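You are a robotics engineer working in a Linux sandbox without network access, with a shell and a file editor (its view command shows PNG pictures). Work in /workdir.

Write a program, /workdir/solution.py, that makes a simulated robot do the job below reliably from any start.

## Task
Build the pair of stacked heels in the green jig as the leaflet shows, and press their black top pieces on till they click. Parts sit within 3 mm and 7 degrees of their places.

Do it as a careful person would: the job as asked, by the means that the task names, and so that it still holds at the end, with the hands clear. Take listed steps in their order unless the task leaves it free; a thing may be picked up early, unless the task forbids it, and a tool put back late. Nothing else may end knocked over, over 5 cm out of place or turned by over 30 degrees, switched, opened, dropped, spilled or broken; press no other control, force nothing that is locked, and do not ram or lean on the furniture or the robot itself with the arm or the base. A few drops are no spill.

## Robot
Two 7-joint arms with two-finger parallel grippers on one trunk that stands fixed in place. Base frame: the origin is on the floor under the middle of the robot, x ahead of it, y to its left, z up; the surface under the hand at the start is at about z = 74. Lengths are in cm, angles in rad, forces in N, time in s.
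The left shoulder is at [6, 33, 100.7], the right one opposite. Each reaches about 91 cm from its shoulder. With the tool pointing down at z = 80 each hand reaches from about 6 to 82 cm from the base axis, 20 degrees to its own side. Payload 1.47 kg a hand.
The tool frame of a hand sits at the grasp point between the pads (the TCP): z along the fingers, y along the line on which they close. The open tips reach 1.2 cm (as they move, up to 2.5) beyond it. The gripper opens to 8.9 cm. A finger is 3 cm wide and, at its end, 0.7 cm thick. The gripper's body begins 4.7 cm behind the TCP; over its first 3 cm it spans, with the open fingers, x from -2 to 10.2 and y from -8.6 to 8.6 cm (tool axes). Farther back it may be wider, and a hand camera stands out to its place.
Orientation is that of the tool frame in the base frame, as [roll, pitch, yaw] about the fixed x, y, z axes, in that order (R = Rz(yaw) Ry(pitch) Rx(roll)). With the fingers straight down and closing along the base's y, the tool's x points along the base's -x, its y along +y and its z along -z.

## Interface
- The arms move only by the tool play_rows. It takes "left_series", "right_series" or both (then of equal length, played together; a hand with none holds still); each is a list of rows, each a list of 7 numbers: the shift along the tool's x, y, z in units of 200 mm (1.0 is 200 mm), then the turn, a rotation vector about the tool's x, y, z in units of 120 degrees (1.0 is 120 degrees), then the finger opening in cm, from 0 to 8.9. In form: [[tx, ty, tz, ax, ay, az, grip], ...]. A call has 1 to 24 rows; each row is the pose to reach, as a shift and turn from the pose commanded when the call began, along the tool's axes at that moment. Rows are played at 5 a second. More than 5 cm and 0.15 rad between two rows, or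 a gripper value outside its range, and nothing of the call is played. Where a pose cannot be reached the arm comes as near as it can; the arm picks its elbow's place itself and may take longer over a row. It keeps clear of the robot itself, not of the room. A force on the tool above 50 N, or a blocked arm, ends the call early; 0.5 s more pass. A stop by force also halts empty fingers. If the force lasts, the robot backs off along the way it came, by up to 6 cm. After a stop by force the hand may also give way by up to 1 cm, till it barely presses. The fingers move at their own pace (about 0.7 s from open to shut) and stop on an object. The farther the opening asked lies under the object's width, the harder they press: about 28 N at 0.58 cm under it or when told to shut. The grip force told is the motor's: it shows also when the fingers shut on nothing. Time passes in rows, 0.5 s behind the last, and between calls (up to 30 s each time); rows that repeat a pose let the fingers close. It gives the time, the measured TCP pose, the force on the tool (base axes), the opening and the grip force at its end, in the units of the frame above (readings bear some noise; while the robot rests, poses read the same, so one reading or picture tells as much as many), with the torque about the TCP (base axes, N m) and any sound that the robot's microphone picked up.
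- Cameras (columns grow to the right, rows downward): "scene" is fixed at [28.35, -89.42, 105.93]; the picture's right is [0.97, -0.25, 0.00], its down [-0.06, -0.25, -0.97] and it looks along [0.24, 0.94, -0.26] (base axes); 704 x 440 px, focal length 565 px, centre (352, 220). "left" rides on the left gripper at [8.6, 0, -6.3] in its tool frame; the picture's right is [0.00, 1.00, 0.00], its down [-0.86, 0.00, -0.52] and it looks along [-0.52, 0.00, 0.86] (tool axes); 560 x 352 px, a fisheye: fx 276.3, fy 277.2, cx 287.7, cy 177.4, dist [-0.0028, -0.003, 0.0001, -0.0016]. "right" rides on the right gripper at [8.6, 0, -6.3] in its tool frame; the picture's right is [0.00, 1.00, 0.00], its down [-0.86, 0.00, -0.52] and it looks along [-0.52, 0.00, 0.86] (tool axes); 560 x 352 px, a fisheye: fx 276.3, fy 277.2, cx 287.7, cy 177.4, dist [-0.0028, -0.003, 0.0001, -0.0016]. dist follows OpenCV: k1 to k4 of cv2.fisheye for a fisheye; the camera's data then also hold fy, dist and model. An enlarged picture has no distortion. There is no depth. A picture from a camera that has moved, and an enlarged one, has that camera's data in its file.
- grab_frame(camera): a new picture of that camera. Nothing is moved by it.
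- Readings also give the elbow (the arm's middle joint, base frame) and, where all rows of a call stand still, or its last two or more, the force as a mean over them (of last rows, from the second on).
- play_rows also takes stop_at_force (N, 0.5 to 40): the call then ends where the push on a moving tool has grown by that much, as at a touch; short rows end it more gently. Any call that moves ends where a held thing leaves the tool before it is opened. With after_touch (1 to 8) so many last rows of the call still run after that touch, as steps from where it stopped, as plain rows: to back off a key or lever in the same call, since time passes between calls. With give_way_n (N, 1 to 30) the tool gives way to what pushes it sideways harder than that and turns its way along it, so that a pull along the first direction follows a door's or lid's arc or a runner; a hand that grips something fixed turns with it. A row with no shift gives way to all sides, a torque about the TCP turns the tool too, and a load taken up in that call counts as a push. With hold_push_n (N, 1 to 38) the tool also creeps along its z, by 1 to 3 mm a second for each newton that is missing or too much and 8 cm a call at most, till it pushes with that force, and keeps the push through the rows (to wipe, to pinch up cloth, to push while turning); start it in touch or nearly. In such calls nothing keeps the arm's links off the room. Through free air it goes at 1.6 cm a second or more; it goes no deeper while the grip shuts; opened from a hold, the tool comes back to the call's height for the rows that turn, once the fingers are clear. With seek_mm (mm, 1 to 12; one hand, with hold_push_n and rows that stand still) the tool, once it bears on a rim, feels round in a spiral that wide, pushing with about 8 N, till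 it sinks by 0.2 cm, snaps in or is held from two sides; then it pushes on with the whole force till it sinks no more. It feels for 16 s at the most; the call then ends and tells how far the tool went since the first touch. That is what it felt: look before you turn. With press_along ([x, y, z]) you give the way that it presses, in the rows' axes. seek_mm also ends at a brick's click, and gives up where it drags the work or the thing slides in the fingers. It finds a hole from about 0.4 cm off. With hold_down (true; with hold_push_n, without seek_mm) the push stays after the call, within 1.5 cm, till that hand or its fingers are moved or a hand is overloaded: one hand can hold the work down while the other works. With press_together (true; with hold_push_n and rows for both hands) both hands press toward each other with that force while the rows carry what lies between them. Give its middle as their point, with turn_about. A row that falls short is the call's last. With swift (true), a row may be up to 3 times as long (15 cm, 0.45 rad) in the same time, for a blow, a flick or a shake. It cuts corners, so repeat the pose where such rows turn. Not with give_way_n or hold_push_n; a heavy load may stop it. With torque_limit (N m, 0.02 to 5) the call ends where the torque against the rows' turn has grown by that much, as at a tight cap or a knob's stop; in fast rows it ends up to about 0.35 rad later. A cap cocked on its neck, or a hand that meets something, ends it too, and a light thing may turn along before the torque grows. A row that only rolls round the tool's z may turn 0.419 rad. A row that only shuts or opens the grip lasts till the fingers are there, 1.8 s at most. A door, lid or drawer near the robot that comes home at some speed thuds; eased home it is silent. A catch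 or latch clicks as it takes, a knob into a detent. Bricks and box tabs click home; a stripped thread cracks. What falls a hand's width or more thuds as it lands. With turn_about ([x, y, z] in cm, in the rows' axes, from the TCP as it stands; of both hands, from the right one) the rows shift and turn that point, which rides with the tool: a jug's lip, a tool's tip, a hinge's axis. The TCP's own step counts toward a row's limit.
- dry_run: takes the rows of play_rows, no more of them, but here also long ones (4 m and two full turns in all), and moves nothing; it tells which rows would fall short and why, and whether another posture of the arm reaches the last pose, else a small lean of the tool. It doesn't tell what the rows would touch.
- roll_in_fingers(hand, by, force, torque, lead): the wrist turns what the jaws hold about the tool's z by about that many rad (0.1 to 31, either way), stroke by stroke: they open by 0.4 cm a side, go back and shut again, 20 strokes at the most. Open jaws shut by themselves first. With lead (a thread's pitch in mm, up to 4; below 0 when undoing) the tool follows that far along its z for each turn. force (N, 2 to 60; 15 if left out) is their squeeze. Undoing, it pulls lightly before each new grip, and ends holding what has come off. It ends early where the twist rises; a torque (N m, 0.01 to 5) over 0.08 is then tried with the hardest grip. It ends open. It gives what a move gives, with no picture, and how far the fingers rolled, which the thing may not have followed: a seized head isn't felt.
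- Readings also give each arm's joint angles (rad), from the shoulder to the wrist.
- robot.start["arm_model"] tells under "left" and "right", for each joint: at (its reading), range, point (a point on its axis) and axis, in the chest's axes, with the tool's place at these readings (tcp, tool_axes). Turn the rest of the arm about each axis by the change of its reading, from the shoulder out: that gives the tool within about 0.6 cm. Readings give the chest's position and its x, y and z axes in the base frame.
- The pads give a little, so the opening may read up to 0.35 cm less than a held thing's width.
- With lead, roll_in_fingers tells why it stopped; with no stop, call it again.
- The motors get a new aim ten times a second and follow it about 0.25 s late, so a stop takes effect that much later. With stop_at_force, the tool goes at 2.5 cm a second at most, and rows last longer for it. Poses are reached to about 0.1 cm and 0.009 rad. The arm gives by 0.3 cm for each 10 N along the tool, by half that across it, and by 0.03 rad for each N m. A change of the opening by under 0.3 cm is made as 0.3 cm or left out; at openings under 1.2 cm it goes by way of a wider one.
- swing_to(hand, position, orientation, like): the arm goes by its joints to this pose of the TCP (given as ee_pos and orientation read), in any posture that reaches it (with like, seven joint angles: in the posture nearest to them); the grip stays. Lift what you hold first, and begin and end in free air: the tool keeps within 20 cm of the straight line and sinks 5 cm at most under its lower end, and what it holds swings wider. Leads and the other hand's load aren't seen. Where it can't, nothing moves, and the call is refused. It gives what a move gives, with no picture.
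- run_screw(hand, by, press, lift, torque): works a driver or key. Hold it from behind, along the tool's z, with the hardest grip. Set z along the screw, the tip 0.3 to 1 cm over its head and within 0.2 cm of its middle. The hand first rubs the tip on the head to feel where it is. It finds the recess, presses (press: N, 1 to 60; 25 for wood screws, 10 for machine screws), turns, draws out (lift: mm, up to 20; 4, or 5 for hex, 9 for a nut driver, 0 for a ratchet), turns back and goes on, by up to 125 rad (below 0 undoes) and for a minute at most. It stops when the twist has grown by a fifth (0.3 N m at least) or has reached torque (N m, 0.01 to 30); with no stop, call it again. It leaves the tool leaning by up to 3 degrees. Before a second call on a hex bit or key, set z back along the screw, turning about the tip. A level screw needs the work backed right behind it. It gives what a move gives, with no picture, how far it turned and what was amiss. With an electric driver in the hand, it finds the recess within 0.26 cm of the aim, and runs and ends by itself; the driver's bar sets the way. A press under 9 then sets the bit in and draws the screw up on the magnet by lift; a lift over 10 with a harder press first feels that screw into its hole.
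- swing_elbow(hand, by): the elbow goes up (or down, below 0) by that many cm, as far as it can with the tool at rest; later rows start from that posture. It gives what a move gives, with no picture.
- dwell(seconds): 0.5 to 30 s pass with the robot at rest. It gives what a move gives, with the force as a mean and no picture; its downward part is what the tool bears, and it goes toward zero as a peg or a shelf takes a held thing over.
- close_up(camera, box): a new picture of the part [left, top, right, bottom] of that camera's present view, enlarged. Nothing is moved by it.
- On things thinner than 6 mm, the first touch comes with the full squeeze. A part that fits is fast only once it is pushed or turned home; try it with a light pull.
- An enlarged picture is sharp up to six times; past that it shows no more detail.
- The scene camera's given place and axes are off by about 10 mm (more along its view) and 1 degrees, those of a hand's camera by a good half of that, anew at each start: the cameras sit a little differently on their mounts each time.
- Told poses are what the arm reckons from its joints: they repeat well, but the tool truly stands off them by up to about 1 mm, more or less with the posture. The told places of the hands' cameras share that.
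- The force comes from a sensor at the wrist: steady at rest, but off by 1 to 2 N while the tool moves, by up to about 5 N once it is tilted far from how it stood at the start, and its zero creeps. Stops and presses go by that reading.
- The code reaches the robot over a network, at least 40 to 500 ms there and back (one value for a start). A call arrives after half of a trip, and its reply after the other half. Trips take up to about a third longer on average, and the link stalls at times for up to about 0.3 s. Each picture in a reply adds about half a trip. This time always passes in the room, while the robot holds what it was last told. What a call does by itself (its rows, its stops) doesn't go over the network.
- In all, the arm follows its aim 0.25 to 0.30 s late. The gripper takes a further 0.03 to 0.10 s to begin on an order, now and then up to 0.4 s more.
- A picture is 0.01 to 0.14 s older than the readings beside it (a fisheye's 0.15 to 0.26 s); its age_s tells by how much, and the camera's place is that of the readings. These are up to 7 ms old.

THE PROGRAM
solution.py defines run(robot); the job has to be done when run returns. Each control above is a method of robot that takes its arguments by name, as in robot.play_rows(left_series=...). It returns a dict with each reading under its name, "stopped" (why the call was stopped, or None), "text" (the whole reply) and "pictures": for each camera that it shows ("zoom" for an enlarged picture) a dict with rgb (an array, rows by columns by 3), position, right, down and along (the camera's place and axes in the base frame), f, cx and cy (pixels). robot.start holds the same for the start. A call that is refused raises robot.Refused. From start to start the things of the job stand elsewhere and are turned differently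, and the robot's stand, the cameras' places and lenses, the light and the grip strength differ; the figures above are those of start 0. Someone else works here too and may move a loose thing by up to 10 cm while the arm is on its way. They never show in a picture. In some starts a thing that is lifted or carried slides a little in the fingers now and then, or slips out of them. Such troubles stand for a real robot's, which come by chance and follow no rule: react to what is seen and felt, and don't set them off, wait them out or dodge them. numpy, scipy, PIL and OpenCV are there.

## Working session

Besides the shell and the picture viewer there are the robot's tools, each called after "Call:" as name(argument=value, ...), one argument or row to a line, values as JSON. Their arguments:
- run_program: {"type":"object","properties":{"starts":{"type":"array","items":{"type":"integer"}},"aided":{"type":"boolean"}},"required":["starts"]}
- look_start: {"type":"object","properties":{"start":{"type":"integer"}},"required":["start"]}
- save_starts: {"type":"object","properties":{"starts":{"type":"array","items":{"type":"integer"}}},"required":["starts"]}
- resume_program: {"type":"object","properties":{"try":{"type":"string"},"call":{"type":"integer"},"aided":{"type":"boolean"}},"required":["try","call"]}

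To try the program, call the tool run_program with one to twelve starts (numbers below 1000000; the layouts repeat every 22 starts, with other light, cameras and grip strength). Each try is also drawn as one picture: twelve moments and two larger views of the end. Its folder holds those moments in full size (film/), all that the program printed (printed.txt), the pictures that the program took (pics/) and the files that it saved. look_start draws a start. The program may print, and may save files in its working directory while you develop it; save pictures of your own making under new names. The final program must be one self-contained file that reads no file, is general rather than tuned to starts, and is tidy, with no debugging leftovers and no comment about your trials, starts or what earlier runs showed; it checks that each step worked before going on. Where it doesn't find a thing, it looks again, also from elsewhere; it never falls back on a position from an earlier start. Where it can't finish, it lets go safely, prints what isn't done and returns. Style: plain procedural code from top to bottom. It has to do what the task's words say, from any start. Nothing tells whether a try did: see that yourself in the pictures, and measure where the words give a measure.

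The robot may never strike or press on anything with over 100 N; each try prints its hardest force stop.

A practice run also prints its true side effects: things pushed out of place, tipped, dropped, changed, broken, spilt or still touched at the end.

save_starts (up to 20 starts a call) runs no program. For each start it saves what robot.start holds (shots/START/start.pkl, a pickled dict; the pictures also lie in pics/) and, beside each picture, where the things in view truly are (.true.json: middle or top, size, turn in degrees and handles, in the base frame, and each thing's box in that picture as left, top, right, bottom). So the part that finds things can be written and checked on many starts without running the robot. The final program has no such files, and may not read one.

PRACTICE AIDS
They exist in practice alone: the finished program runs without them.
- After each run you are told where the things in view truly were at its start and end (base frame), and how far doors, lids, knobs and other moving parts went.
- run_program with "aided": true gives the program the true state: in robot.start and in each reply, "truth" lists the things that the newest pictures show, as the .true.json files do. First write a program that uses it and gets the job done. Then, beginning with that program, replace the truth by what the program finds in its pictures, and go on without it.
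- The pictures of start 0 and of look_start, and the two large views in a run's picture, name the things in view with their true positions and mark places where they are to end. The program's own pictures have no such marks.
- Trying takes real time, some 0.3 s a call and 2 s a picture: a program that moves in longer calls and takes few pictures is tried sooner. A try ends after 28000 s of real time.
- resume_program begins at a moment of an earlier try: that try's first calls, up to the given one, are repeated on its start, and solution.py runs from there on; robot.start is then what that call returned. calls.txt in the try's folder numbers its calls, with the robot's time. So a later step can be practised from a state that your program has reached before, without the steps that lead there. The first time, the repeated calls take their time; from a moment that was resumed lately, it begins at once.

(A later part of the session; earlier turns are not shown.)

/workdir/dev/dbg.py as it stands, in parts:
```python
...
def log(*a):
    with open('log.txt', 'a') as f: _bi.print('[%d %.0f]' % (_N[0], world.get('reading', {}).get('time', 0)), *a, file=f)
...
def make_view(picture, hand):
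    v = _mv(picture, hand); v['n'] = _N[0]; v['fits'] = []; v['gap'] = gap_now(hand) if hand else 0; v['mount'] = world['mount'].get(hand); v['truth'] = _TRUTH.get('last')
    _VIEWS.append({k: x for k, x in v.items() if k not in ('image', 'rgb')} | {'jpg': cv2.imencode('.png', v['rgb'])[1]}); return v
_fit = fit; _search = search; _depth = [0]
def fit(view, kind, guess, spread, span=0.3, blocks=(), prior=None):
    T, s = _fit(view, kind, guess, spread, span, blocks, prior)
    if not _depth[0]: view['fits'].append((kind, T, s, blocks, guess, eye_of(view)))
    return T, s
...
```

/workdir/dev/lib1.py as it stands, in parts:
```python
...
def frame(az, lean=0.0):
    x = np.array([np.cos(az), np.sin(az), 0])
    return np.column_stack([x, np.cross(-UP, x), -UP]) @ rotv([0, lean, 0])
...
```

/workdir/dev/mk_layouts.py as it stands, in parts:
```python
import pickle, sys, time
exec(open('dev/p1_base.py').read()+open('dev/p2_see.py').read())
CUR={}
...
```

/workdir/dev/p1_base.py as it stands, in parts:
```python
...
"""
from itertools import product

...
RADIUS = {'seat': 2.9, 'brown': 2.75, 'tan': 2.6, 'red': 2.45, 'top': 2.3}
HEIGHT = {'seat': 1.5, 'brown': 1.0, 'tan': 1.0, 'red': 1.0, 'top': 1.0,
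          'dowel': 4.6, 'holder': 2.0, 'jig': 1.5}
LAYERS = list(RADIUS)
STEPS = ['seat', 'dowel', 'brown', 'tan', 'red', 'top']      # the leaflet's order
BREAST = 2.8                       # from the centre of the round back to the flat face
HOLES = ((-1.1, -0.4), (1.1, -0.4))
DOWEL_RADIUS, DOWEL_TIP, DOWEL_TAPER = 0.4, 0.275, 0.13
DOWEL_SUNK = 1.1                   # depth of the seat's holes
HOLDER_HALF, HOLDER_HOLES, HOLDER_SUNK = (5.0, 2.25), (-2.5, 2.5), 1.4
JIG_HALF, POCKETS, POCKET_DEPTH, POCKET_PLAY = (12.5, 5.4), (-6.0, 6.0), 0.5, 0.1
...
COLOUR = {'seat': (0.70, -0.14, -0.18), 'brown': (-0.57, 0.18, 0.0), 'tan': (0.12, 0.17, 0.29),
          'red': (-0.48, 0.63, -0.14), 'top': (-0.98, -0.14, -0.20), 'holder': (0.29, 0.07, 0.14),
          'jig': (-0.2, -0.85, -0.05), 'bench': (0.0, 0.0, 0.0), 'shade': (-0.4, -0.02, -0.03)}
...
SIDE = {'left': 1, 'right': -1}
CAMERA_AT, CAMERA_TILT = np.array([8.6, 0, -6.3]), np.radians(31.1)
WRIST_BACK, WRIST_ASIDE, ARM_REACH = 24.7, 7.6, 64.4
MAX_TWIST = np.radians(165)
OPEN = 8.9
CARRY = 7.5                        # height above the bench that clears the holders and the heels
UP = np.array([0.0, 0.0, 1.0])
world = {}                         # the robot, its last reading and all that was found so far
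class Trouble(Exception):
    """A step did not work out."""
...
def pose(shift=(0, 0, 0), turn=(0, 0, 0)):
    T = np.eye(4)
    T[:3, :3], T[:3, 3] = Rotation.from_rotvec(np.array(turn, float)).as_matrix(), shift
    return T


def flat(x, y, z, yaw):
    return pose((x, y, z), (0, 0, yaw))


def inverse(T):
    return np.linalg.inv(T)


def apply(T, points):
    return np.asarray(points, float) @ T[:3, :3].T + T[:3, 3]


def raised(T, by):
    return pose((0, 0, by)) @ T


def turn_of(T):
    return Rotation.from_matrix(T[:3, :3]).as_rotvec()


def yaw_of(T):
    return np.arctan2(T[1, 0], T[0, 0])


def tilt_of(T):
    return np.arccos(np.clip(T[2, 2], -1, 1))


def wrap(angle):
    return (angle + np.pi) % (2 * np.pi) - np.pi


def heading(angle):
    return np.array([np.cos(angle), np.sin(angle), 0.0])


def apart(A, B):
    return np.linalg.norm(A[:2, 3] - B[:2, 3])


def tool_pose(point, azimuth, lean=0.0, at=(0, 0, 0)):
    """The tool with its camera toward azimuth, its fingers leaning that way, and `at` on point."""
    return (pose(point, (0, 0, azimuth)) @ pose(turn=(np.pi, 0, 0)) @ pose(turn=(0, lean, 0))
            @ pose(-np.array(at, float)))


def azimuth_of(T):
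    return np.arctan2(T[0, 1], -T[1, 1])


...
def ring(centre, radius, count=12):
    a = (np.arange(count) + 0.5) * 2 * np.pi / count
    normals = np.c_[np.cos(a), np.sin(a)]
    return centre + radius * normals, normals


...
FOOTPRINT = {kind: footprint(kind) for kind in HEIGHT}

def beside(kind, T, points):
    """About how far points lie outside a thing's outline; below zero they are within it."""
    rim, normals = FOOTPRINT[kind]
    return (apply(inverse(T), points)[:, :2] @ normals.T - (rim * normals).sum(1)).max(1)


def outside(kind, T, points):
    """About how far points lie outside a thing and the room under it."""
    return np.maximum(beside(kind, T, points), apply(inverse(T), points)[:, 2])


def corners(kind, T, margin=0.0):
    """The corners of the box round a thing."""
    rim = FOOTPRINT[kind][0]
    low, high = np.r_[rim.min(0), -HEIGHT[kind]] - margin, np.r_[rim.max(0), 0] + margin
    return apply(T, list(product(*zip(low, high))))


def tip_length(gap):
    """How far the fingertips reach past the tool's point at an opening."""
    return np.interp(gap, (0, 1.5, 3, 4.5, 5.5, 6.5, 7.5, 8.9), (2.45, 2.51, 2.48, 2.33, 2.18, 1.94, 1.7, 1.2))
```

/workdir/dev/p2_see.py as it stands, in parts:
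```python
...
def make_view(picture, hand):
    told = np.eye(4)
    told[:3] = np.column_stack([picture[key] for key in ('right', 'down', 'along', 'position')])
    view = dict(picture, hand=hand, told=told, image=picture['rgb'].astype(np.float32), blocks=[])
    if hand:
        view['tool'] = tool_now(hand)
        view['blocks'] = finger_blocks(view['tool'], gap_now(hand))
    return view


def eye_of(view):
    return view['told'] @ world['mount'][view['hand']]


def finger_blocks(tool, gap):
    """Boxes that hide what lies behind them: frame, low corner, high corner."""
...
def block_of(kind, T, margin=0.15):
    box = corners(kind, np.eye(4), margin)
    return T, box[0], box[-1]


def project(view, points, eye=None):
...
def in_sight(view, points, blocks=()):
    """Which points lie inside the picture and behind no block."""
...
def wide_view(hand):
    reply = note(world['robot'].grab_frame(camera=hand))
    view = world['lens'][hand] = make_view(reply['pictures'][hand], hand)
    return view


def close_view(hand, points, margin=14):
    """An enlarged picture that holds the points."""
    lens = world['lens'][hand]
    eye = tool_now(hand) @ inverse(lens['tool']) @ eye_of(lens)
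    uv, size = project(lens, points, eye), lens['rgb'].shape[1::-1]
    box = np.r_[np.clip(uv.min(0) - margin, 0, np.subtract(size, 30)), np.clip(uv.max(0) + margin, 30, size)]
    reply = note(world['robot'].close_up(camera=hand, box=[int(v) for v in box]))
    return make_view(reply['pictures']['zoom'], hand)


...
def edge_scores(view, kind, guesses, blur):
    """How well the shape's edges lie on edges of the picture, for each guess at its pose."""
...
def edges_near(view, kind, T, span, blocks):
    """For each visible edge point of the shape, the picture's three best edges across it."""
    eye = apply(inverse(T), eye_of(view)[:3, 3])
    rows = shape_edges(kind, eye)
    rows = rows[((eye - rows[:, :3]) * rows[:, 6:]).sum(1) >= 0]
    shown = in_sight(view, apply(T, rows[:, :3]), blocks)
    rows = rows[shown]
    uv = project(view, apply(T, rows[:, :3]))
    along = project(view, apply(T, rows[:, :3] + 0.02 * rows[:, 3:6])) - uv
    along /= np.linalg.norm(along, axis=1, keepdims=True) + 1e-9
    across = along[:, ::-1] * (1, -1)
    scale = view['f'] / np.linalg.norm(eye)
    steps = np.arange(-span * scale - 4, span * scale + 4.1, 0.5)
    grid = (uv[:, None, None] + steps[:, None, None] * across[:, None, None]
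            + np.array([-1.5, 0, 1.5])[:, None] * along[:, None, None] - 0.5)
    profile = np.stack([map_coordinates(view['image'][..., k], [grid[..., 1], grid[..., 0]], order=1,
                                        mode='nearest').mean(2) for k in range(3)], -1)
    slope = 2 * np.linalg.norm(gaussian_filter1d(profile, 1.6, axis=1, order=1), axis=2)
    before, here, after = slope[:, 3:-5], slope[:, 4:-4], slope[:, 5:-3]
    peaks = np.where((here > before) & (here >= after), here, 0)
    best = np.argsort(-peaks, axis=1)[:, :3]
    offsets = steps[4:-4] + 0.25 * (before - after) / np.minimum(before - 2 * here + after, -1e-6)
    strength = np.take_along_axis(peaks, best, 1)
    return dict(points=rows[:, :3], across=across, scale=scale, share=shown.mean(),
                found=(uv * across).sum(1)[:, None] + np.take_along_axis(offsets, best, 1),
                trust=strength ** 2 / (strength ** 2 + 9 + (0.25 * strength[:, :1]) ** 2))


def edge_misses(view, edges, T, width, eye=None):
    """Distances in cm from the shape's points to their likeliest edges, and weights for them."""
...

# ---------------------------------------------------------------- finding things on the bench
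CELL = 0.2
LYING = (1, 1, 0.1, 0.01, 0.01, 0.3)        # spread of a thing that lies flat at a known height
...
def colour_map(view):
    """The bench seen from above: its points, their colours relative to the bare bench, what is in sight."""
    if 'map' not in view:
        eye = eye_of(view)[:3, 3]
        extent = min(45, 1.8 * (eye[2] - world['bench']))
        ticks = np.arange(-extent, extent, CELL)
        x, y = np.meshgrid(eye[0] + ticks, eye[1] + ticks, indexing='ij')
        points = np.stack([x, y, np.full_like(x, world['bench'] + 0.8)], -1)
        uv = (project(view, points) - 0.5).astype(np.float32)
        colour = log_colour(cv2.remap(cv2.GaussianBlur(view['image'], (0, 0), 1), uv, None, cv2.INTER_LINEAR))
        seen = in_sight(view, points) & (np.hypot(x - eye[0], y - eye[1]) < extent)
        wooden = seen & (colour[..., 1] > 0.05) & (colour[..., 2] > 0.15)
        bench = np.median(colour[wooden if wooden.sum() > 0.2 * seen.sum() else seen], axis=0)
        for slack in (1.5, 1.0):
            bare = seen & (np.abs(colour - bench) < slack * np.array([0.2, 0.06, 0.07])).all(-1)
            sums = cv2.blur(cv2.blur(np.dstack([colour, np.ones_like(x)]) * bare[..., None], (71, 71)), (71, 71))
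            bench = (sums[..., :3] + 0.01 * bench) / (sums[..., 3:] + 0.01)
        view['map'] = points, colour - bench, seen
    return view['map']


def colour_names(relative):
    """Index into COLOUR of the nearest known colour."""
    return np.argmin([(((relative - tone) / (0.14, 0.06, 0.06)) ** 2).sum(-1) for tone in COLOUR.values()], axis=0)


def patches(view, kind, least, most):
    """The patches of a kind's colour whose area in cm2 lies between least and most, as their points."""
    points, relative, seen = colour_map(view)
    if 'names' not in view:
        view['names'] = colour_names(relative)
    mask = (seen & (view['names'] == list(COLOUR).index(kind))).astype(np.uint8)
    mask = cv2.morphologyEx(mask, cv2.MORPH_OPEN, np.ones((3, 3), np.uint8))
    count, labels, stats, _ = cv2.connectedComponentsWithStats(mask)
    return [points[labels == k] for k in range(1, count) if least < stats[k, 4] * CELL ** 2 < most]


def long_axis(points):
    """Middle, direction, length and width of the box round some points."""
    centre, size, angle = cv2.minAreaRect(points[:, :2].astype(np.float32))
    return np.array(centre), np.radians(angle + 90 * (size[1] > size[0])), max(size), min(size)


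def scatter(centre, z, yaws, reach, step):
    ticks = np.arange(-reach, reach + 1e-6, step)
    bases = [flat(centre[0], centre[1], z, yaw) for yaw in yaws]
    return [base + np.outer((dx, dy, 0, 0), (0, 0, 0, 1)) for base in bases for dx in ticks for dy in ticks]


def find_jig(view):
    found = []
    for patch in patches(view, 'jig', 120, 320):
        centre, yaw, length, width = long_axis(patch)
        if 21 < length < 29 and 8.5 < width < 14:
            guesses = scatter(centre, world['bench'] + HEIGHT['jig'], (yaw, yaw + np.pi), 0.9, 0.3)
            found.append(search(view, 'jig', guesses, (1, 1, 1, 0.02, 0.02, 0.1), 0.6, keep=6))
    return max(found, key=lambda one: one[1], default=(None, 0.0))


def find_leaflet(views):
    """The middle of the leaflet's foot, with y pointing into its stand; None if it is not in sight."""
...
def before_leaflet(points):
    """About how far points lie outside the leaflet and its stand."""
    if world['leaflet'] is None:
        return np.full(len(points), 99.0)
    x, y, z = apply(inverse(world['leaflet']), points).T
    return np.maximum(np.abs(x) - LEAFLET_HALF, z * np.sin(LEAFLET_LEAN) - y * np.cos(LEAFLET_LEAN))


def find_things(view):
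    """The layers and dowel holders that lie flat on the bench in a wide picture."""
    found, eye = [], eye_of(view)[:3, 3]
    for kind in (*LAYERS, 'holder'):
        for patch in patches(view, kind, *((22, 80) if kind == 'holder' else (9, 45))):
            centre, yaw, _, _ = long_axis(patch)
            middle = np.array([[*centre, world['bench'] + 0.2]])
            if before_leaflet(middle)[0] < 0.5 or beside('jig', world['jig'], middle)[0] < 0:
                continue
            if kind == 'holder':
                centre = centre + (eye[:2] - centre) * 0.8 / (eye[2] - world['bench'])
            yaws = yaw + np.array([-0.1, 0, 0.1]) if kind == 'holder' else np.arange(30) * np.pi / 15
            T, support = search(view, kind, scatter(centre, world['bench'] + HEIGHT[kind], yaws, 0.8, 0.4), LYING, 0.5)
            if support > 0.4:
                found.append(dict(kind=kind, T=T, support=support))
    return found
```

```bash
cd /workdir; mkdir -p dev/old; cp dev/p*.py dev/dbg.py dev/old/; python3 - <<'E'
import re
def sub(f, a, b):
    s=open(f).read(); assert s.count(a)==1,(f,a,s.count(a)); open(f,'w').write(s.replace(a,b))
f='dev/p1_base.py'
sub(f,'''    """About how far points lie outside a thing and the room under it."""
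    return np.maximum(beside(kind, T, points), apply(inverse(T), points)[:, 2])
''','''    """About how far points lie outside a thing and the room just under it."""
    height = apply(inverse(T), points)[:, 2]
    return np.max([beside(kind, T, points), height, -height - HEIGHT[kind] - 1.5], axis=0)


def middle_of(kind, T):
    return apply(T, (0, 0, -HEIGHT[kind] / 2))


def lying(middle, yaw, slope=0.0):
    """A fallen dowel: its top end points toward yaw and up by slope, and its x axis points up."""
    return flat(*middle, yaw) @ pose(turn=(0, np.pi / 2 - slope, 0)) @ flat(0, 0, HEIGHT['dowel'] / 2, np.pi)


def has_fallen(kind, T):
    return kind == 'dowel' and tilt_of(T) > 0.4
''')
sub(f,"""'red': (-0.48, 0.63, -0.14), 'top': (-0.98, -0.14, -0.20), 'holder': (0.29, 0.07, 0.14),""","""'red': (-0.48, 0.63, -0.14), 'top': (-0.98, -0.14, -0.20), 'holder': (0.29, 0.07, 0.14),""")
sub(f,"CARRY = 7.5 ","BENCH = 74.0\nCARRY = 7.5 ")
f='dev/p2_see.py'
sub(f,'''    reply = note(world['robot'].grab_frame(camera=hand))
    view = world['lens'][hand] = make_view(reply['pictures'][hand], hand)
''','''    view = world['lens'][hand] = make_view(ask('grab_frame', camera=hand)['pictures'][hand], hand)
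''')
sub(f,'''def close_view(hand, points, margin=14):
    """An enlarged picture that holds the points."""
    lens = world['lens'][hand]
    eye = tool_now(hand) @ inverse(lens['tool']) @ eye_of(lens)
    uv, size = project(lens, points, eye), lens['rgb'].shape[1::-1]
    box = np.r_[np.clip(uv.min(0) - margin, 0, np.subtract(size, 30)), np.clip(uv.max(0) + margin, 30, size)]
    reply = note(world['robot'].close_up(camera=hand, box=[int(v) for v in box]))
    return make_view(reply['pictures']['zoom'], hand)
''','''def view_from(hand, tool):
    """The geometry of a wide picture that the hand would take at a pose."""
    lens = world['lens'][hand]
    return dict(lens, told=tool @ inverse(lens['tool']) @ lens['told'], blocks=[])


def close_view(hand, points, margin=14):
    """An enlarged picture that holds the points."""
    lens = view_from(hand, tool_now(hand))
    uv, size = project(lens, points), lens['rgb'].shape[1::-1]
    box = np.r_[np.clip(uv.min(0) - margin, 0, np.subtract(size, 30)), np.clip(uv.max(0) + margin, 30, size)]
    return make_view(ask('close_up', camera=hand, box=[int(v) for v in box])['pictures']['zoom'], hand)
''')
sub(f,'''    view = dict(picture, hand=hand, told=told, image=picture['rgb'].astype(np.float32), blocks=[])
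    if hand:
        view['tool'] = tool_now(hand)
        view['blocks'] = finger_blocks(view['tool'], gap_now(hand))
    return view
''','''    return dict(picture, hand=hand, told=told, image=picture['rgb'].astype(np.float32), tool=tool_now(hand),
                blocks=finger_blocks(tool_now(hand), gap_now(hand)))
''')
s=open(f).read()
a=s.index('def fit(view'); b=s.index('# ---------------------------------------------------------------- finding things')
s=s[:a]+'''def fit(views, kind, guess, spread, span=0.3, blocks=()):
    """Refine a pose on the pictures' edges. spread: how far it may lie from the guess, in its own axes.

    Gives the pose and the share of the visible outline that the pictures bear out."""
    state, stiffness = np.zeros(6), np.diag(1 / np.square(spread))
    for reach in (span, span / 2, span / 3):
        sets = [(view, edges_near(view, kind, guess @ pose(state[:3], state[3:]), reach, blocks)) for view in views]
        sets = [(view, edges) for view, edges in sets if edges]
        if not sets:
            return guess, 0.0
        finest = max(0.035, *(0.8 / edges['scale'] for _, edges in sets))
        for width in np.geomspace(max(reach / 2, finest), max(reach / 4, finest), 4):
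            trials = [guess @ pose(s[:3], s[3:]) for s in state + np.vstack([np.zeros(6), 1e-4 * np.eye(6)])]
            matrix, push = stiffness, -stiffness @ state
            for view, edges in sets:
                at = np.array([(project(view, apply(T, edges['points'])) * edges['across']).sum(1) for T in trials])
                slopes = (at[1:] - at[0]) / 1e-4 / edges['scale']
                misses, weights = edge_misses(view, edges, trials[0], width)
                pull = slopes * weights / finest ** 2
                matrix, push = matrix + pull @ slopes.T, push + pull @ misses
            state = state + np.linalg.solve(matrix, push)
    T = guess @ pose(state[:3], state[3:])
    return T, np.mean([edge_misses(view, edges, T, finest)[1].mean() * min(1, edges['share'] / 0.35)
                       for view, edges in sets])


def likeliest(views, kind, guesses, step, keep):
    scores = sum(edge_scores(view, kind, guesses, step / 2) for view in views)
    return [guesses[k] for k in np.argsort(-scores)[:keep]]


def search(views, kind, guesses, spread, step, keep=3):
    """The best fit from the likeliest few of many guesses that lie about step apart."""
    fits = [fit(views, kind, guess, spread, step) for guess in likeliest(views, kind, guesses, step, keep)]
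    return max(fits, key=lambda found: found[1])


'''+s[b:]
open(f,'w').write(s)
sub(f,'''    rows = rows[shown]
''','''    rows = rows[shown]
    if len(rows) < 12:
        return None
''')
sub(f,"search(view, 'jig', guesses","search([view], 'jig', guesses")
sub(f,'''def scatter(centre, z, yaws, reach, step):
    ticks = np.arange(-reach, reach + 1e-6, step)
    bases = [flat(centre[0], centre[1], z, yaw) for yaw in yaws]
    return [base + np.outer((dx, dy, 0, 0), (0, 0, 0, 1)) for base in bases for dx in ticks for dy in ticks]
''','''def scatter(poses, reach, step):
    """The poses, each shifted sideways over a grid."""
    ticks = np.arange(-reach, reach + 1e-6, step)
    return [T + np.outer((dx, dy, 0, 0), (0, 0, 0, 1)) for T in poses for dx in ticks for dy in ticks]
''')
sub(f,"scatter(centre, world['bench'] + HEIGHT['jig'], (yaw, yaw + np.pi), 0.9, 0.3)","scatter([flat(*centre, BENCH + HEIGHT['jig'], yaw + turn) for turn in (0, np.pi)], 0.9, 0.3)")
s=open(f).read()
a=s.index('def find_things')
s=s[:a]+'''def dowels_in(view, holder):
    """The dowels that stand in a holder; an empty hole shows dark."""
    dowels, grey = [], view['image'].mean(2)
    for x in HOLDER_HOLES:
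        circles = [apply(holder, np.c_[ring((x, 0), radius)[0], np.zeros(12)]) for radius in (0.2, 1.2)]
        hole, wood = (np.median(map_coordinates(grey, project(view, circle).T[::-1] - 0.5, order=1, mode='nearest'))
                      for circle in circles)
        if hole > 0.45 * wood or not in_sight(view, circles[0]).all():
            dowels.append(holder @ pose((x, 0, HEIGHT['dowel'] - HOLDER_SUNK)))
    return dowels


def thing_at(view, kind, T, support):
    """An entry for the list of loose things; nearer and clearer sightings are worth more."""
    return dict(kind=kind, T=T, support=support, worth=support / np.linalg.norm(T[:3, 3] - eye_of(view)[:3, 3]),
                dowels=dowels_in(view, T) if kind == 'holder' else [])


def find_things(view):
    """The layers and dowel holders that lie flat on the bench in a wide picture."""
    found, eye = [], eye_of(view)[:3, 3]
    for kind in (*LAYERS, 'holder'):
        for patch in patches(view, kind, *((22, 80) if kind == 'holder' else (9, 45))):
            centre, yaw, _, _ = long_axis(patch)
            middle = np.array([[*centre, BENCH + 0.2]])
            if before_leaflet(middle)[0] < 0.5 or beside('jig', world['jig'], middle)[0] < 0:
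                continue
            if kind == 'holder':
                centre = centre + (eye[:2] - centre) * 0.8 / (eye[2] - BENCH)
            yaws = yaw + np.array([-0.1, 0, 0.1]) if kind == 'holder' else np.arange(30) * np.pi / 15
            guesses = scatter([flat(*centre, BENCH + HEIGHT[kind], yaw) for yaw in yaws], 0.8, 0.4)
            T, support = search([view], kind, guesses, LYING, 0.5)
            if support > 0.4:
                found.append(thing_at(view, kind, T, support))
    return found


def stray_patches(view, kind, known):
    """Patches of a kind's colour, the likeliest first, that none of the known things accounts for."""
    points, relative, seen = colour_map(view)
    alike = ('dowel', 'holder', 'seat', 'tan') if kind == 'dowel' else (kind,)
    if kind == 'dowel':
        mask = (relative[..., 0] > 0.18) & (np.abs(relative[..., 1]) < 0.25) & (relative[..., 2] > -0.1)
    else:
        mask = colour_names(relative) == list(COLOUR).index(kind)
    mask &= seen
    blocks = [block_of(other, T, 0.3) for other, T in known if other in alike]
    mask[mask] = in_sight(view, points[mask], blocks) & (before_leaflet(points[mask]) > 0.8)
    size = 3.7 if kind == 'dowel' else 25
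    found = regions(points, mask, 2 if kind == 'dowel' else 3, size / 5, size * 3)
    return sorted(found, key=lambda patch: abs(np.log(len(patch) * CELL ** 2 / size)))


def find_stray(views, kind, patch):
    """The pose of a part that may lie tilted and on anything. The first view is the one from above."""
    centre, yaw, _, _ = long_axis(patch)
    eye, spot = eye_of(views[0])[:3, 3], np.r_[centre, patch[0, 2]]
    if kind == 'dowel':
        shapes = scatter([lying(spot, yaw + turn) for turn in np.arange(-0.3, 0.31, 0.1)], 1.5, 0.25)
    else:
        shapes = scatter([flat(*spot, turn) for turn in np.arange(30) * np.pi / 15], 1.2, 0.4)
    found = []
    for shape in likeliest(views[:1], kind, shapes, 0.6, 4):
        middle = middle_of(kind, shape)
        if kind == 'dowel':
            tilts = [slope * shape[:3, 1] for slope in np.arange(-0.6, 0.61, 0.2)]
        else:
            tilts = [np.zeros(3)] + [tilt * heading(a) for tilt in (0.2, 0.45) for a in np.arange(8) * np.pi / 4]
        guesses = [pose(eye + (middle - eye) * (BENCH + height - eye[2]) / (middle[2] - eye[2]), tilt)
                   @ pose(-middle) @ shape for height in np.arange(0.4, 7, 0.5) for tilt in tilts]
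        spread = (0.6, 0.6, 0.6, 0.15, 0.15, 0.01 if kind == 'dowel' else 0.2)
        found.append(search(views, kind, scatter(guesses, 0.3, 0.3), spread, 0.5))
    return max(found, key=lambda one: one[1])
'''
open(f,'w').write(s)
sub(f,'''def patches(view, kind, least, most):
    """The patches of a kind's colour whose area in cm2 lies between least and most, as their points."""
    points, relative, seen = colour_map(view)
    if 'names' not in view:
        view['names'] = colour_names(relative)
    mask = (seen & (view['names'] == list(COLOUR).index(kind))).astype(np.uint8)
    mask = cv2.morphologyEx(mask, cv2.MORPH_OPEN, np.ones((3, 3), np.uint8))
    count, labels, stats, _ = cv2.connectedComponentsWithStats(mask)
    return [points[labels == k] for k in range(1, count) if least < stats[k, 4] * CELL ** 2 < most]
''','''def regions(points, mask, thinnest, least, most):
    """The connected parts of a mask whose area in cm2 lies between least and most, as their points."""
    mask = cv2.morphologyEx(mask.astype(np.uint8), cv2.MORPH_OPEN, np.ones((thinnest, thinnest), np.uint8))
    count, labels, stats, _ = cv2.connectedComponentsWithStats(mask)
    return [points[labels == k] for k in range(1, count) if least < stats[k, 4] * CELL ** 2 < most]


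def patches(view, kind, least, most):
    points, relative, seen = colour_map(view)
    if 'names' not in view:
        view['names'] = colour_names(relative)
    return regions(points, seen & (view['names'] == list(COLOUR).index(kind)), 3, least, most)
''')
s=open(f).read().replace("world['bench']","BENCH"); open(f,'w').write(s)
E
cat > dev/p3_move.py <<'E'
# ---------------------------------------------------------------- moving
def ask(control, **arguments):
    """Call one of the robot's controls and keep what it reports."""
    try:
        reply = getattr(world['robot'], control)(**arguments)
    except world['robot'].Refused as refusal:
        raise Trouble('%s was refused: %s' % (control, refusal))
    if 'left_ee_pos' in reply:
        world['reading'] = reply
    if any(line.startswith('heard:') and ('snap' in line or 'click' in line) for line in reply['text'].splitlines()):
        world['click'] = True
    return reply


def tool_now(hand):
    T = np.eye(4)
    T[:3, :3] = Rotation.from_euler('xyz', world['reading'][hand + '_orientation']).as_matrix()
    T[:3, 3] = world['reading'][hand + '_ee_pos']
    return T


def gap_now(hand):
    return world['reading'][hand + '_finger_gap']


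def load_of(hand):
    return world['load'] if world['load'] and world['load']['hand'] == hand else None


def stretch(hand, tool):
    """How far the wrist has to be from the shoulder for a tool pose, and how far it has to twist."""
    x, y, z = tool[:3, :3].T @ (apply(tool, (0, 0, -WRIST_BACK)) - world['shoulder'][hand])
    return np.hypot(np.hypot(x, y) - WRIST_ASIDE, z), np.arctan2(y, x)


def reachable(hand, *tools):
    return all(20 < length <= ARM_REACH and abs(twist) <= MAX_TWIST
               for length, twist in (stretch(hand, tool) for tool in tools))


def bearing(hand, point):
    x, y = point[:2] - world['shoulder'][hand][:2]
    return np.arctan2(y, x)


def finger_points(gap):
    """Points on the outside of the fingers, in the tool's frame."""
    outline = ((1.5, 0, 0), (1.5, 0.7, 0), (1.0, 1.3, 0.9), (1.5, 0, 1.3), (1.5, 0.7, 1.3), (1.5, 0, 2.6),
               (1.5, 0.7, 2.6), (1.0, 1.3, 2.6), (1.5, 1.8, 4.2), (0.8, 3.0, 5.8), (0.8, 4.3, 7.5))
    x, y, z = np.array(outline).T
    return np.vstack([np.c_[a * x, b * (gap / 2 + y), tip_length(gap) - z]
                      for a in (-1, -0.5, 0, 0.5, 1) for b in (-1, 1)])


PALM = np.array([point for box in (((-2, 0, 2), np.linspace(-5, 5, 9), (-4.7,)), ((7, 8.6, 10.2), (-2, 0, 2), (-4.7, -7.5)),
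                                   ((-6.3, -4), (-2, 0, 2), (-8, -12)), ((-4.5, 4.5), (-4, 0, 4), (-15, -20, -25)))
                 for point in product(*box)])


def room_for(hand, tool, gap, obstacles):
    """The least distance from the hand at a pose to the obstacles, the leaflet and the bench."""
    twist = stretch(hand, tool)[1]
    wrist = apply(tool, (-WRIST_ASIDE * np.cos(twist), -WRIST_ASIDE * np.sin(twist), -WRIST_BACK))
    bulk = np.vstack([apply(tool, PALM), wrist + [(x, y, -6) for x in (-4, 0, 4) for y in (-4, 0, 4)]])
    points = np.vstack([apply(tool, finger_points(gap)), bulk])
    if points[:, 2].min() < BENCH - 0.15:
        return 0.0
    room = min(before_leaflet(points).min() - 1, bulk[:, 2].min() - BENCH - 0.5)
    return min([room] + [outside(kind, T, points).min() for kind, T in obstacles if apart(T, tool) < 35])


def play(hand, tools, **options):
    """Pass through tool poses, one a row. Gives the last reply.

    Rows count from the commanded pose, which no reading tells: it is tracked in world['aim']."""
    for first in range(0, len(tools), 24):
        batch = tools[first:first + 24]
        rows = [[float(v) for v in (*step[:3, 3] / 20, *turn_of(step) / np.radians(120), world['grip'][hand])]
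                for step in inverse(world['aim'][hand]) @ np.array(batch)]
        reply = ask('play_rows', **{hand + '_series': rows}, **options)
        off = inverse(batch[-1]) @ tool_now(hand)
        share = 1 if reply['stopped'] else max(0.25, 1 - 0.07 / (np.linalg.norm(off[:3, 3]) + 1e-9))
        world['aim'][hand] = batch[-1] @ pose(share * off[:3, 3], share * turn_of(off))
        load = load_of(hand)
        if load and (gap_now(hand) < load['width'] - 0.55 or 'left the tool' in str(reply['stopped'])):
            let_go(load)
            raise Trouble('a %s slipped out of the fingers' % load['kind'])
        if reply['stopped']:
            break
    return reply


def leg(start, goal, pace, turn=None):
    """Evenly spaced poses after start up to goal, turning about the vertical by turn."""
    turn = wrap(azimuth_of(goal) - azimuth_of(start)) if turn is None else turn
    rest = turn_of(inverse(start) @ pose(turn=-turn * UP) @ goal)
    shift = goal[:3, 3] - start[:3, 3]
    count = int(max(1, np.ceil(np.linalg.norm(shift) / pace), np.ceil(np.hypot(turn, np.linalg.norm(rest)) / 0.12)))
    tools = []
    for t in np.arange(1, count + 1) / count:
        tools.append(pose(turn=t * turn * UP) @ start @ pose(turn=t * rest))
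        tools[-1][:3, 3] = start[:3, 3] + t * shift
    return tools


def through(hand, stages, **options):
    """Go along straight lines; stages: the pose that each ends at, and the length of its rows."""
    tools = [world['aim'][hand]]
    for goal, pace in stages:
        tools += leg(tools[-1], goal, pace)
    return play(hand, tools[1:] + tools[-1:], **options)


def short_of(hand, tool):
    """How far the fingertips are from where a tool pose would have them."""
    return np.linalg.norm(apply(tool_now(hand), (0, 0, 2)) - apply(tool, (0, 0, 2)))


def set_grip(hand, opening):
    world['grip'][hand] = float(np.clip(opening, 0, OPEN))
    play(hand, [world['aim'][hand]] * 3)


def rise(hand):
    aim = world['aim'][hand]
    through(hand, [(raised(aim, 1.5), 0.5), (drawn_in(hand, lifted(hand, raised(aim, 5))), 1.5)])


def let_go(move):
    """Open the fingers and rise from the thing."""
    hand = move['hand']
    world['load'], world['last spot'] = None, tool_now(hand)[:3, 3]
    set_grip(hand, move['width'] + move['spare'])
    rise(hand)


def body_of(hand):
    """Points on the outside of the hand and its load, in the tool's frame."""
    load = load_of(hand)
    if load:
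        return np.vstack([finger_points(load['width']), PALM, corners(load['kind'], inverse(load['grasp']))])
    return np.vstack([finger_points(world['grip'][hand]), PALM])


def drawn_in(hand, tool):
    """The pose, pulled toward the shoulder till it is in reach and clear of the leaflet."""
    body = body_of(hand)
    for _ in range(100):
        if stretch(hand, tool)[0] <= ARM_REACH + 0.1 and before_leaflet(apply(tool, body)).min() > 0.5:
            break
        tool = pose(-0.3 * heading(bearing(hand, tool[:3, 3]))) @ tool
    return tool


def lifted(hand, tool):
    """The pose, raised till the hand and its load are over the tops of all things."""
    return raised(tool, max(0, BENCH + CARRY - apply(tool, body_of(hand))[:, 2].min()))


def cross_to(hand, goal):
    """Go up, over the tops of all things and down to a pose. Tells whether the hand got there."""
    start = world['aim'][hand]
    last_joint = SIDE[hand] * world['reading'][hand + '_joint angles'][6]
    twist = last_joint + wrap(stretch(hand, start)[1] - last_joint)
    about = stretch(hand, goal)[1] - twist + bearing(hand, goal[:3, 3]) - bearing(hand, start[:3, 3])
    turn = about + wrap(azimuth_of(goal) - azimuth_of(start) - about)
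    over_start, over_goal = lifted(hand, start), lifted(hand, goal)
    way = leg(start, over_start, 1.0)
    way += [drawn_in(hand, lifted(hand, tool)) for tool in leg(over_start, over_goal, 3.0, turn)]
    through(hand, [(tool, 4.0) for tool in way] + [(goal, 1.5)])
    return short_of(hand, goal) < 0.8


def cramped(hand):
    """Whether the two upright shoulder joints have wound up against each other."""
    joints = world['reading'][hand + '_joint angles']
    return abs(joints[0] - joints[2]) > 1.6


def park(hand):
    """Go to the hand's own side of the bench and unwind the arm there."""
    spot = (58, 50 * SIDE[hand], BENCH + (16 if load_of(hand) else 24))
    cross_to(hand, drawn_in(hand, tool_pose(spot, 0.3 * SIDE[hand])))
    if cramped(hand):
        reading = world['reading']
        try:
            ask('swing_to', hand=hand, position=list(reading[hand + '_ee_pos']),
                orientation=list(reading[hand + '_orientation']), like=[-0.3, 0.3, 0.0, 1.8, 0.0, 1.3, 0.0])
        except Trouble:
            return
        world['aim'][hand] = tool_now(hand)


def travel(hand, goal):
    if not cross_to(hand, goal):
        park(hand)
        if not cross_to(hand, goal):
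            raise Trouble('the %s hand did not get where it was sent' % hand)


def take_turn(hand):
    """Clear the other hand out of the way and make this one ready."""
    if world['busy'] not in (None, hand):
        park(world['busy'])
    world['busy'] = hand
    if cramped(hand):
        park(hand)


def aimed_at(point, azimuth, lean, distance):
    """The tool pose whose camera has a point in the middle of its picture."""
    return tool_pose(point, azimuth, lean, CAMERA_AT + distance * np.array([-np.sin(CAMERA_TILT), 0, np.cos(CAMERA_TILT)]))


def look_at(hand, point, turn, lean, distance):
    """Point the camera at something, turned by turn from the way that the arm reaches out."""
    point = np.array(point, float)
    travel(hand, drawn_in(hand, lifted(hand, aimed_at(point, bearing(hand, point) + turn, lean, distance))))


def vantage(hand, tool, points, backs):
    """A pose above tool and back from it by one of some lengths, from which the camera sees most of the points."""
    load, best = load_of(hand), None
    for back in backs:
        trial = drawn_in(hand, lifted(hand, pose(-back * heading(azimuth_of(tool))) @ tool))
        blocks = finger_blocks(trial, load['width'] if load else world['grip'][hand])
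        blocks += [block_of(load['kind'], trial @ inverse(load['grasp']))] if load else []
        share = in_sight(view_from(hand, trial), points, blocks).mean()
        if best is None or share > best[0] + 0.15:
            best = share, trial
    return best[1]


E
cat > dev/p4_survey.py <<'E'
# ---------------------------------------------------------------- survey and calibration
def survey_spots(hand, shift=0.0):
    """Points from above which the camera covers this hand's half of the bench."""
    return [np.array([x + shift, SIDE[hand] * (y - shift), BENCH]) for x, y in ((45, 40), (45, 12), (70, 12), (70, 40))]


def view_down(hand, point, distance):
    """A wide picture from straight above a point, with the fingers out of the way."""
    world['grip'][hand] = OPEN
    travel(hand, drawn_in(hand, aimed_at(point, 0.5 * bearing(hand, point), CAMERA_TILT, distance)))
    return wide_view(hand)


def adjust_mount(hand, sightings, jig):
    """Fit the camera's true place on the hand, and the jig's pose, to all views of the jig."""
    def unpack(state):
        return pose(state[:3], state[3:6]), flat(*state[6:10])

    mount = world['mount'][hand]
    state = np.r_[mount[:3, 3], turn_of(mount), jig[:3, 3], yaw_of(jig), np.zeros(3 * len(sightings))]
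    sets = []
    for view, T in sightings:
        seen = eye_of(view) @ T
        edges = edges_near(view, 'jig', seen, 0.12, ())
        misses, weights = edge_misses(view, edges, seen, 0.05)
        at = (project(view, apply(seen, edges['points'])) * edges['across']).sum(1)
        sets.append((view, edges, at + misses * edges['scale'], np.sqrt(weights)))

    def errors(state):
        mount, jig = unpack(state)
        parts = [state[:3] / 1.5, state[3:6] / 0.03, [(state[8] - BENCH - HEIGHT['jig']) / 0.02], state[10:] / 0.02]
        for (view, edges, found, weights), slack in zip(sets, state[10:].reshape(-1, 3)):
            at = (project(view, apply(jig, edges['points']) + slack, view['told'] @ mount) * edges['across']).sum(1)
            parts.append((at - found) * weights / 1.5)
        return np.concatenate(parts)

    return unpack(least_squares(errors, state, x_scale='jac').x)


def calibrate(hand, views):
    """Look at the jig from several sides to learn how the camera really sits on the hand. Gives the jig's pose."""
    sightings, jig = [], world['jig']
    for view in views:
        T, support = find_jig(view)
        if support > 0.5:
            sightings.append((view, inverse(eye_of(view)) @ T))
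    if sightings:
        world['mount'][hand], jig = adjust_mount(hand, sightings, jig)
    take_turn(hand)
    near = min((apply(jig, (x, 0, 0)) for x in (-3, 3)), key=lambda p: np.linalg.norm(p - world['shoulder'][hand]))
    for turn, lean, distance in ((140, 0, 24), (70, 0, 18), (0, 30, 15), (0, 10, 24), (-70, 0, 18), (-140, 0, 18)):
        look_at(hand, near, np.radians(turn), np.radians(lean), distance)
        view = close_view(hand, apply(jig, [(x, y, 0) for x in (-9, 9) for y in (-6, 6)]))
        T, support = search([view], 'jig', scatter([jig], 2.4, 0.3), (1, 1, 1, 0.02, 0.02, 0.05), 0.8)
        if support > 0.5:
            sightings.append((view, inverse(eye_of(view)) @ T))
            world['mount'][hand], jig = adjust_mount(hand, sightings, jig)
    if len(sightings) < 4:
        raise Trouble('the %s camera could not be calibrated on the jig' % hand)
    return jig


def remember(view, found):
    """Bring the list of loose things up to date with what was found in a wide picture."""
    for thing in found:
        if thing['support'] < 0.55 or in_sight(view, outline_of(thing['kind'], thing['T'])).mean() < 0.9:
            continue
        same = [old for old in world['things'] if old['kind'] != 'dowel' and apart(old['T'], thing['T']) < 3
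                and (old['kind'] == thing['kind'] or abs(old['T'][2, 3] - thing['T'][2, 3]) < 0.7)]
        if all(old['worth'] < thing['worth'] if old['kind'] == thing['kind'] else old['support'] < thing['support']
               for old in same):
            world['things'] = [old for old in world['things'] if not any(old is one for one in same)] + [thing]


def survey():
    """Find the jig, calibrate both cameras on it, and list the leaflet and the parts."""
    views = {hand: [] for hand in HANDS}
    for shift in (0, 6):
        for hand in HANDS:
            take_turn(hand)
            views[hand] += [view_down(hand, spot, 38) for spot in survey_spots(hand, shift)]
        jig, support = max((find_jig(view) for hand in HANDS for view in views[hand]), key=lambda one: one[1])
        if support > 0.5:
            break
    else:
        raise Trouble('the jig was not found')
    world['jig'] = flat(*jig[:2, 3], BENCH + HEIGHT['jig'], yaw_of(jig))
    both = views['left'] + views['right']
    world['leaflet'] = find_leaflet(both)
    world['jigs'] = {hand: calibrate(hand, views[hand]) for hand in HANDS[::-1]}
    world['jig'] = world['jigs']['left']
    for view in both:
        del view['map'], view['names']
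    world['leaflet'] = find_leaflet(both)
    for view in both:
        remember(view, find_things(view))


E
cat >> dev/p1_base.py <<'E'
E
python3 - <<'E'
f='/workdir/dev/p1_base.py'; s=open(f).read()
s=s.replace('''def beside(kind''','''def outline_of(kind, T):
    rim = FOOTPRINT[kind][0]
    return apply(T, np.c_[rim, np.zeros(len(rim))])


def beside(kind''')
open(f,'w').write(s)
f='/workdir/dev/p2_see.py'; s=open(f).read()
if not s.endswith('\n\n\n'): open(f,'w').write(s.rstrip('\n')+'\n\n\n')
E
cat > dev/p5_plan.py <<'E'
# ---------------------------------------------------------------- what is where
def loose(kind):
    """The poses of the things of a kind that wait on the bench."""
    poses = [thing['T'] for thing in world['things'] if thing['kind'] == kind]
    return poses + [T for thing in world['things'] for T in thing['dowels'] if kind == 'dowel']


def forget(kind, T):
    def elsewhere(other):
        return np.linalg.norm(middle_of(kind, other) - middle_of(kind, T)) > 1.5

    world['things'] = [thing for thing in world['things'] if thing['kind'] != kind or elsewhere(thing['T'])]
    for thing in world['things'] if kind == 'dowel' else ():
        thing['dowels'] = [dowel for dowel in thing['dowels'] if elsewhere(dowel)]


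def enlist(kind, T, support):
    forget(kind, T)
    world['things'].append(dict(kind=kind, T=T, support=support, worth=support / 15, dowels=[]))


def places(kind, hand=None):
    """Where the parts of a kind belong in the finished pair; for a hand, as its own calibration has it."""
    if kind == 'dowel':
        return [seat @ pose((*hole, HEIGHT[kind] - DOWEL_SUNK)) for seat in places('seat', hand) for hole in HOLES]
    level = sum(HEIGHT[below] for below in LAYERS[:LAYERS.index(kind) + 1]) - POCKET_DEPTH
    return [(world['jigs'][hand] if hand else world['jig']) @ pose((x, 0, level)) for x in POCKETS]


def open_places(kind):
    return [k for k in range(COUNT[kind]) if (kind, k) not in world['built']]


def obstacles():
    things = [(kind, T) for kind in (*STEPS, 'holder') for T in loose(kind)] + [('jig', world['jig'])]
    return things + [(kind, places(kind)[k]) for kind, k in world['built']]


# ---------------------------------------------------------------- choosing a grasp
UNFIT = 1000.0                     # the cost of what cannot be done
DOWEL_TURNS = np.radians([s * a for a in (22, 45, 68, 90, 112, 135, 158) for s in (-1, 1)])


def layer_grasps(kind, rough):
    """Ways to pinch a layer, best from its flat face to its back."""
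    sides = [(0, 0.0), (np.pi / 2, 0.6)]
    rim = np.vstack([FOOTPRINT[kind][0], [(s * 0.925 * RADIUS[kind], -BREAST) for s in (-1, 1)]])
    if rough:
        sides += [(s * np.arctan2(*np.abs(rim[-1])), 2.0) for s in (-1, 1)]
    clear = 0.2 + (POCKET_DEPTH if kind == 'seat' and not rough else 0)
    leans = (0, 10, 20, 30, 40, 50) if rough else (0, 10, 20)
    ways = []
    for (side, cost), flip, lean, spare in product(sides, (0, np.pi), leans, (1.6, 0.8)):
        across = rim @ heading(side + flip + np.pi / 2)[:2]
        corner = (heading(side + flip + np.pi / 2) * (across.max() + across.min()) / 2
                  - heading(side + flip) * 1.5 * max(0, 1 - lean / 35) + UP * (clear - HEIGHT[kind]))
        tool = tool_pose(corner, side + flip, np.radians(lean), (-1.5, 0, tip_length(np.ptp(across))))
        ways.append(dict(grasp=tool, width=np.ptp(across), spare=spare, cost=cost + lean / 12 + 3 * (1.6 - spare)))
    return ways


def dowel_grasps(fallen, rough):
    """Ways to pinch a dowel. A fallen one is taken with the fingers' corners, leaning, so that it can be stood up."""
    width, length = 2 * DOWEL_RADIUS, HEIGHT['dowel']
    tip = tip_length(width)
    if not fallen:
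        return [dict(grasp=tool_pose((0, 0, -0.9), 0, np.radians(lean), (0.4, 0, tip - 0.9)),
                     width=width, spare=1.2, cost=lean / 12) for lean in (0, 10, 20, 30, 40)]
    if not rough:
        return [dict(grasp=tool_pose((-DOWEL_RADIUS, 0, -1.2), 0, np.radians(lean), (-1.5, 0, tip)),
                     width=width, spare=1.2, cost=cost) for lean, cost in ((-32, 0), (-40, 1))]
    level = pose((0.05 - DOWEL_RADIUS, 0, -length / 2), (0, np.pi / 2, 0))
    ways = [dict(grasp=level @ tool_pose((along, 0, 0), 0, np.radians(lean), (-1.5, 0, tip)),
                 width=width, spare=1.0, cost=lean / 12 + abs(along + 1) / 2)
            for lean, along in ((0, -1.5), (0, 0.5), (0, -3.5), (25, 0), (45, 0))]
    return ways + [dict(grasp=level @ tool_pose((0, 0, 0), np.pi / 2, 0, (aside, 0, tip_length(length))),
                        width=length, spare=1.0, cost=2 + abs(aside)) for aside in (0, -1.3, 1.3)]


def grasps_for(kind, T, rough=False):
    """Ways to hold a thing that lies at T. The rough ones do only to move it to a better spot."""
    return dowel_grasps(has_fallen(kind, T), rough) if kind == 'dowel' else layer_grasps(kind, rough)


def aspects(kind, T):
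    """The poses that come to the same as T."""
    if has_fallen(kind, T):
        return [T, T @ pose((0, 0, -HEIGHT[kind]), (np.pi, 0, 0))]
    return [T @ pose(turn=turn * UP) for turn in DOWEL_TURNS] if kind == 'dowel' else [T]


def strain(hand, kind, poses, way, things):
    """The cost of having a thing in a grasp at the best of some poses that come to the same, and that pose."""
    middle, best = middle_of(kind, poses[0]), (UNFIT, poses[0])
    others = [(other, T) for other, T in things if other == 'jig'
              or np.linalg.norm((middle_of(other, T) - middle)[:2]) > (0.5 if kind == 'dowel' else 1.3)]
    for T in poses:
        tool = T @ way['grasp']
        if reachable(hand, tool, raised(tool, 6)):
            room = min(room_for(hand, tool, way['width'] + spare, others) for spare in (0, way['spare']))
            length, twist = stretch(hand, tool)
            cost = 0.5 / max(min(room, 2), 0.1) + 0.15 * abs(twist) + 0.2 * max(0, length - ARM_REACH + 3)
            if room > 0.15 and cost < best[0]:
                best = cost, T
    return best


def moves_from(kind, start, numbers):
    """The cheapest move of a thing to each of some places."""
    moves, things, puts = [dict(cost=UNFIT, kind=kind, start=start, place=k) for k in numbers], obstacles(), places(kind)
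    for hand, way in product(HANDS, grasps_for(kind, start)):
        pick, turned = strain(hand, kind, aspects(kind, start), way, things)
        for move in moves:
            if way['cost'] + pick < move['cost']:
                put, goal = strain(hand, kind, aspects(kind, puts[move['place']]), way, things)
                if way['cost'] + pick + put < move['cost']:
                    move.update(way, cost=way['cost'] + pick + put, hand=hand, start=turned, goal=goal)
    return moves


def share_out(kind):
    """One move for each open place that a loose thing can be spared for, the cheapest first."""
    table = [moves_from(kind, start, open_places(kind)) for start in loose(kind)]
    if not table or not table[0]:
        return []
    pairs = zip(*linear_sum_assignment([[move['cost'] for move in row] for row in table]))
    return sorted((table[i][j] for i, j in pairs), key=lambda move: move['cost'])


def resting(kind, T, spot):
    """A thing as it would rest on the bench at a spot, facing the way it does at T."""
    if has_fallen(kind, T):
        return lying((*spot[:2], BENCH + DOWEL_RADIUS), np.arctan2(T[1, 2], T[0, 2]))
    return flat(*spot[:2], BENCH + HEIGHT[kind], yaw_of(T))


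def free_spots(move):
    """Poses on the bare bench at which a hand can lay down what it takes in a move, the handiest first."""
    hand, kind, things = move['hand'], move['kind'], obstacles()
    spots = np.array([(x, y, BENCH) for x in np.arange(34, 64, 3) for y in np.arange(-36, 37, 3)], float)
    free = np.min([np.linalg.norm(spots - middle_of(other, T), axis=1) - 2 if other == 'dowel'
                   else beside(other, T, spots) for other, T in things], axis=0)
    handy = np.hypot(spots[:, 0] - 46, spots[:, 1]) + 10 * np.maximum(0, 7 - free)
    for k, turn in product([k for k in np.argsort(handy) if free[k] > 5][:30], (0, 0.7, -0.7, 1.57, -1.57)):
        goal = resting(kind, move['start'], (0, 0))
        goal = flat(*spots[k, :2], 0, bearing(hand, spots[k]) + turn - azimuth_of(goal @ move['grasp'])) @ goal
        if strain(hand, kind, [goal], move, things)[0] < UNFIT and stretch(hand, goal @ move['grasp'])[0] > 30:
            yield goal


def move_nearer(kind, start, place):
    """A move that lays a thing on a free spot from where it can be taken to its place; None if there is none."""
    things = obstacles()
    picks = [(*strain(hand, kind, aspects(kind, start), way, things), hand, way)
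             for hand in HANDS for way in grasps_for(kind, start, rough=True)]
    for cost, turned, hand, way in sorted(picks, key=lambda pick: pick[0] + pick[3]['cost'])[:3]:
        move = dict(way, kind=kind, hand=hand, start=turned, place=None)
        for goal in islice(free_spots(move), 12) if cost < UNFIT else ():
            if moves_from(kind, goal, [place])[0]['cost'] < UNFIT:
                return dict(move, goal=goal)
    return None


E
sed -i 's/^from itertools import product/from itertools import islice, product/; s/^BREAST = 2.8 /COUNT = {kind: 4 if kind == "dowel" else 2 for kind in STEPS}\nBREAST = 2.8 /' dev/p1_base.py; sed -i "s/kind == \"dowel\"/kind == 'dowel'/" dev/p1_base.py
```

```text
(no output)
```

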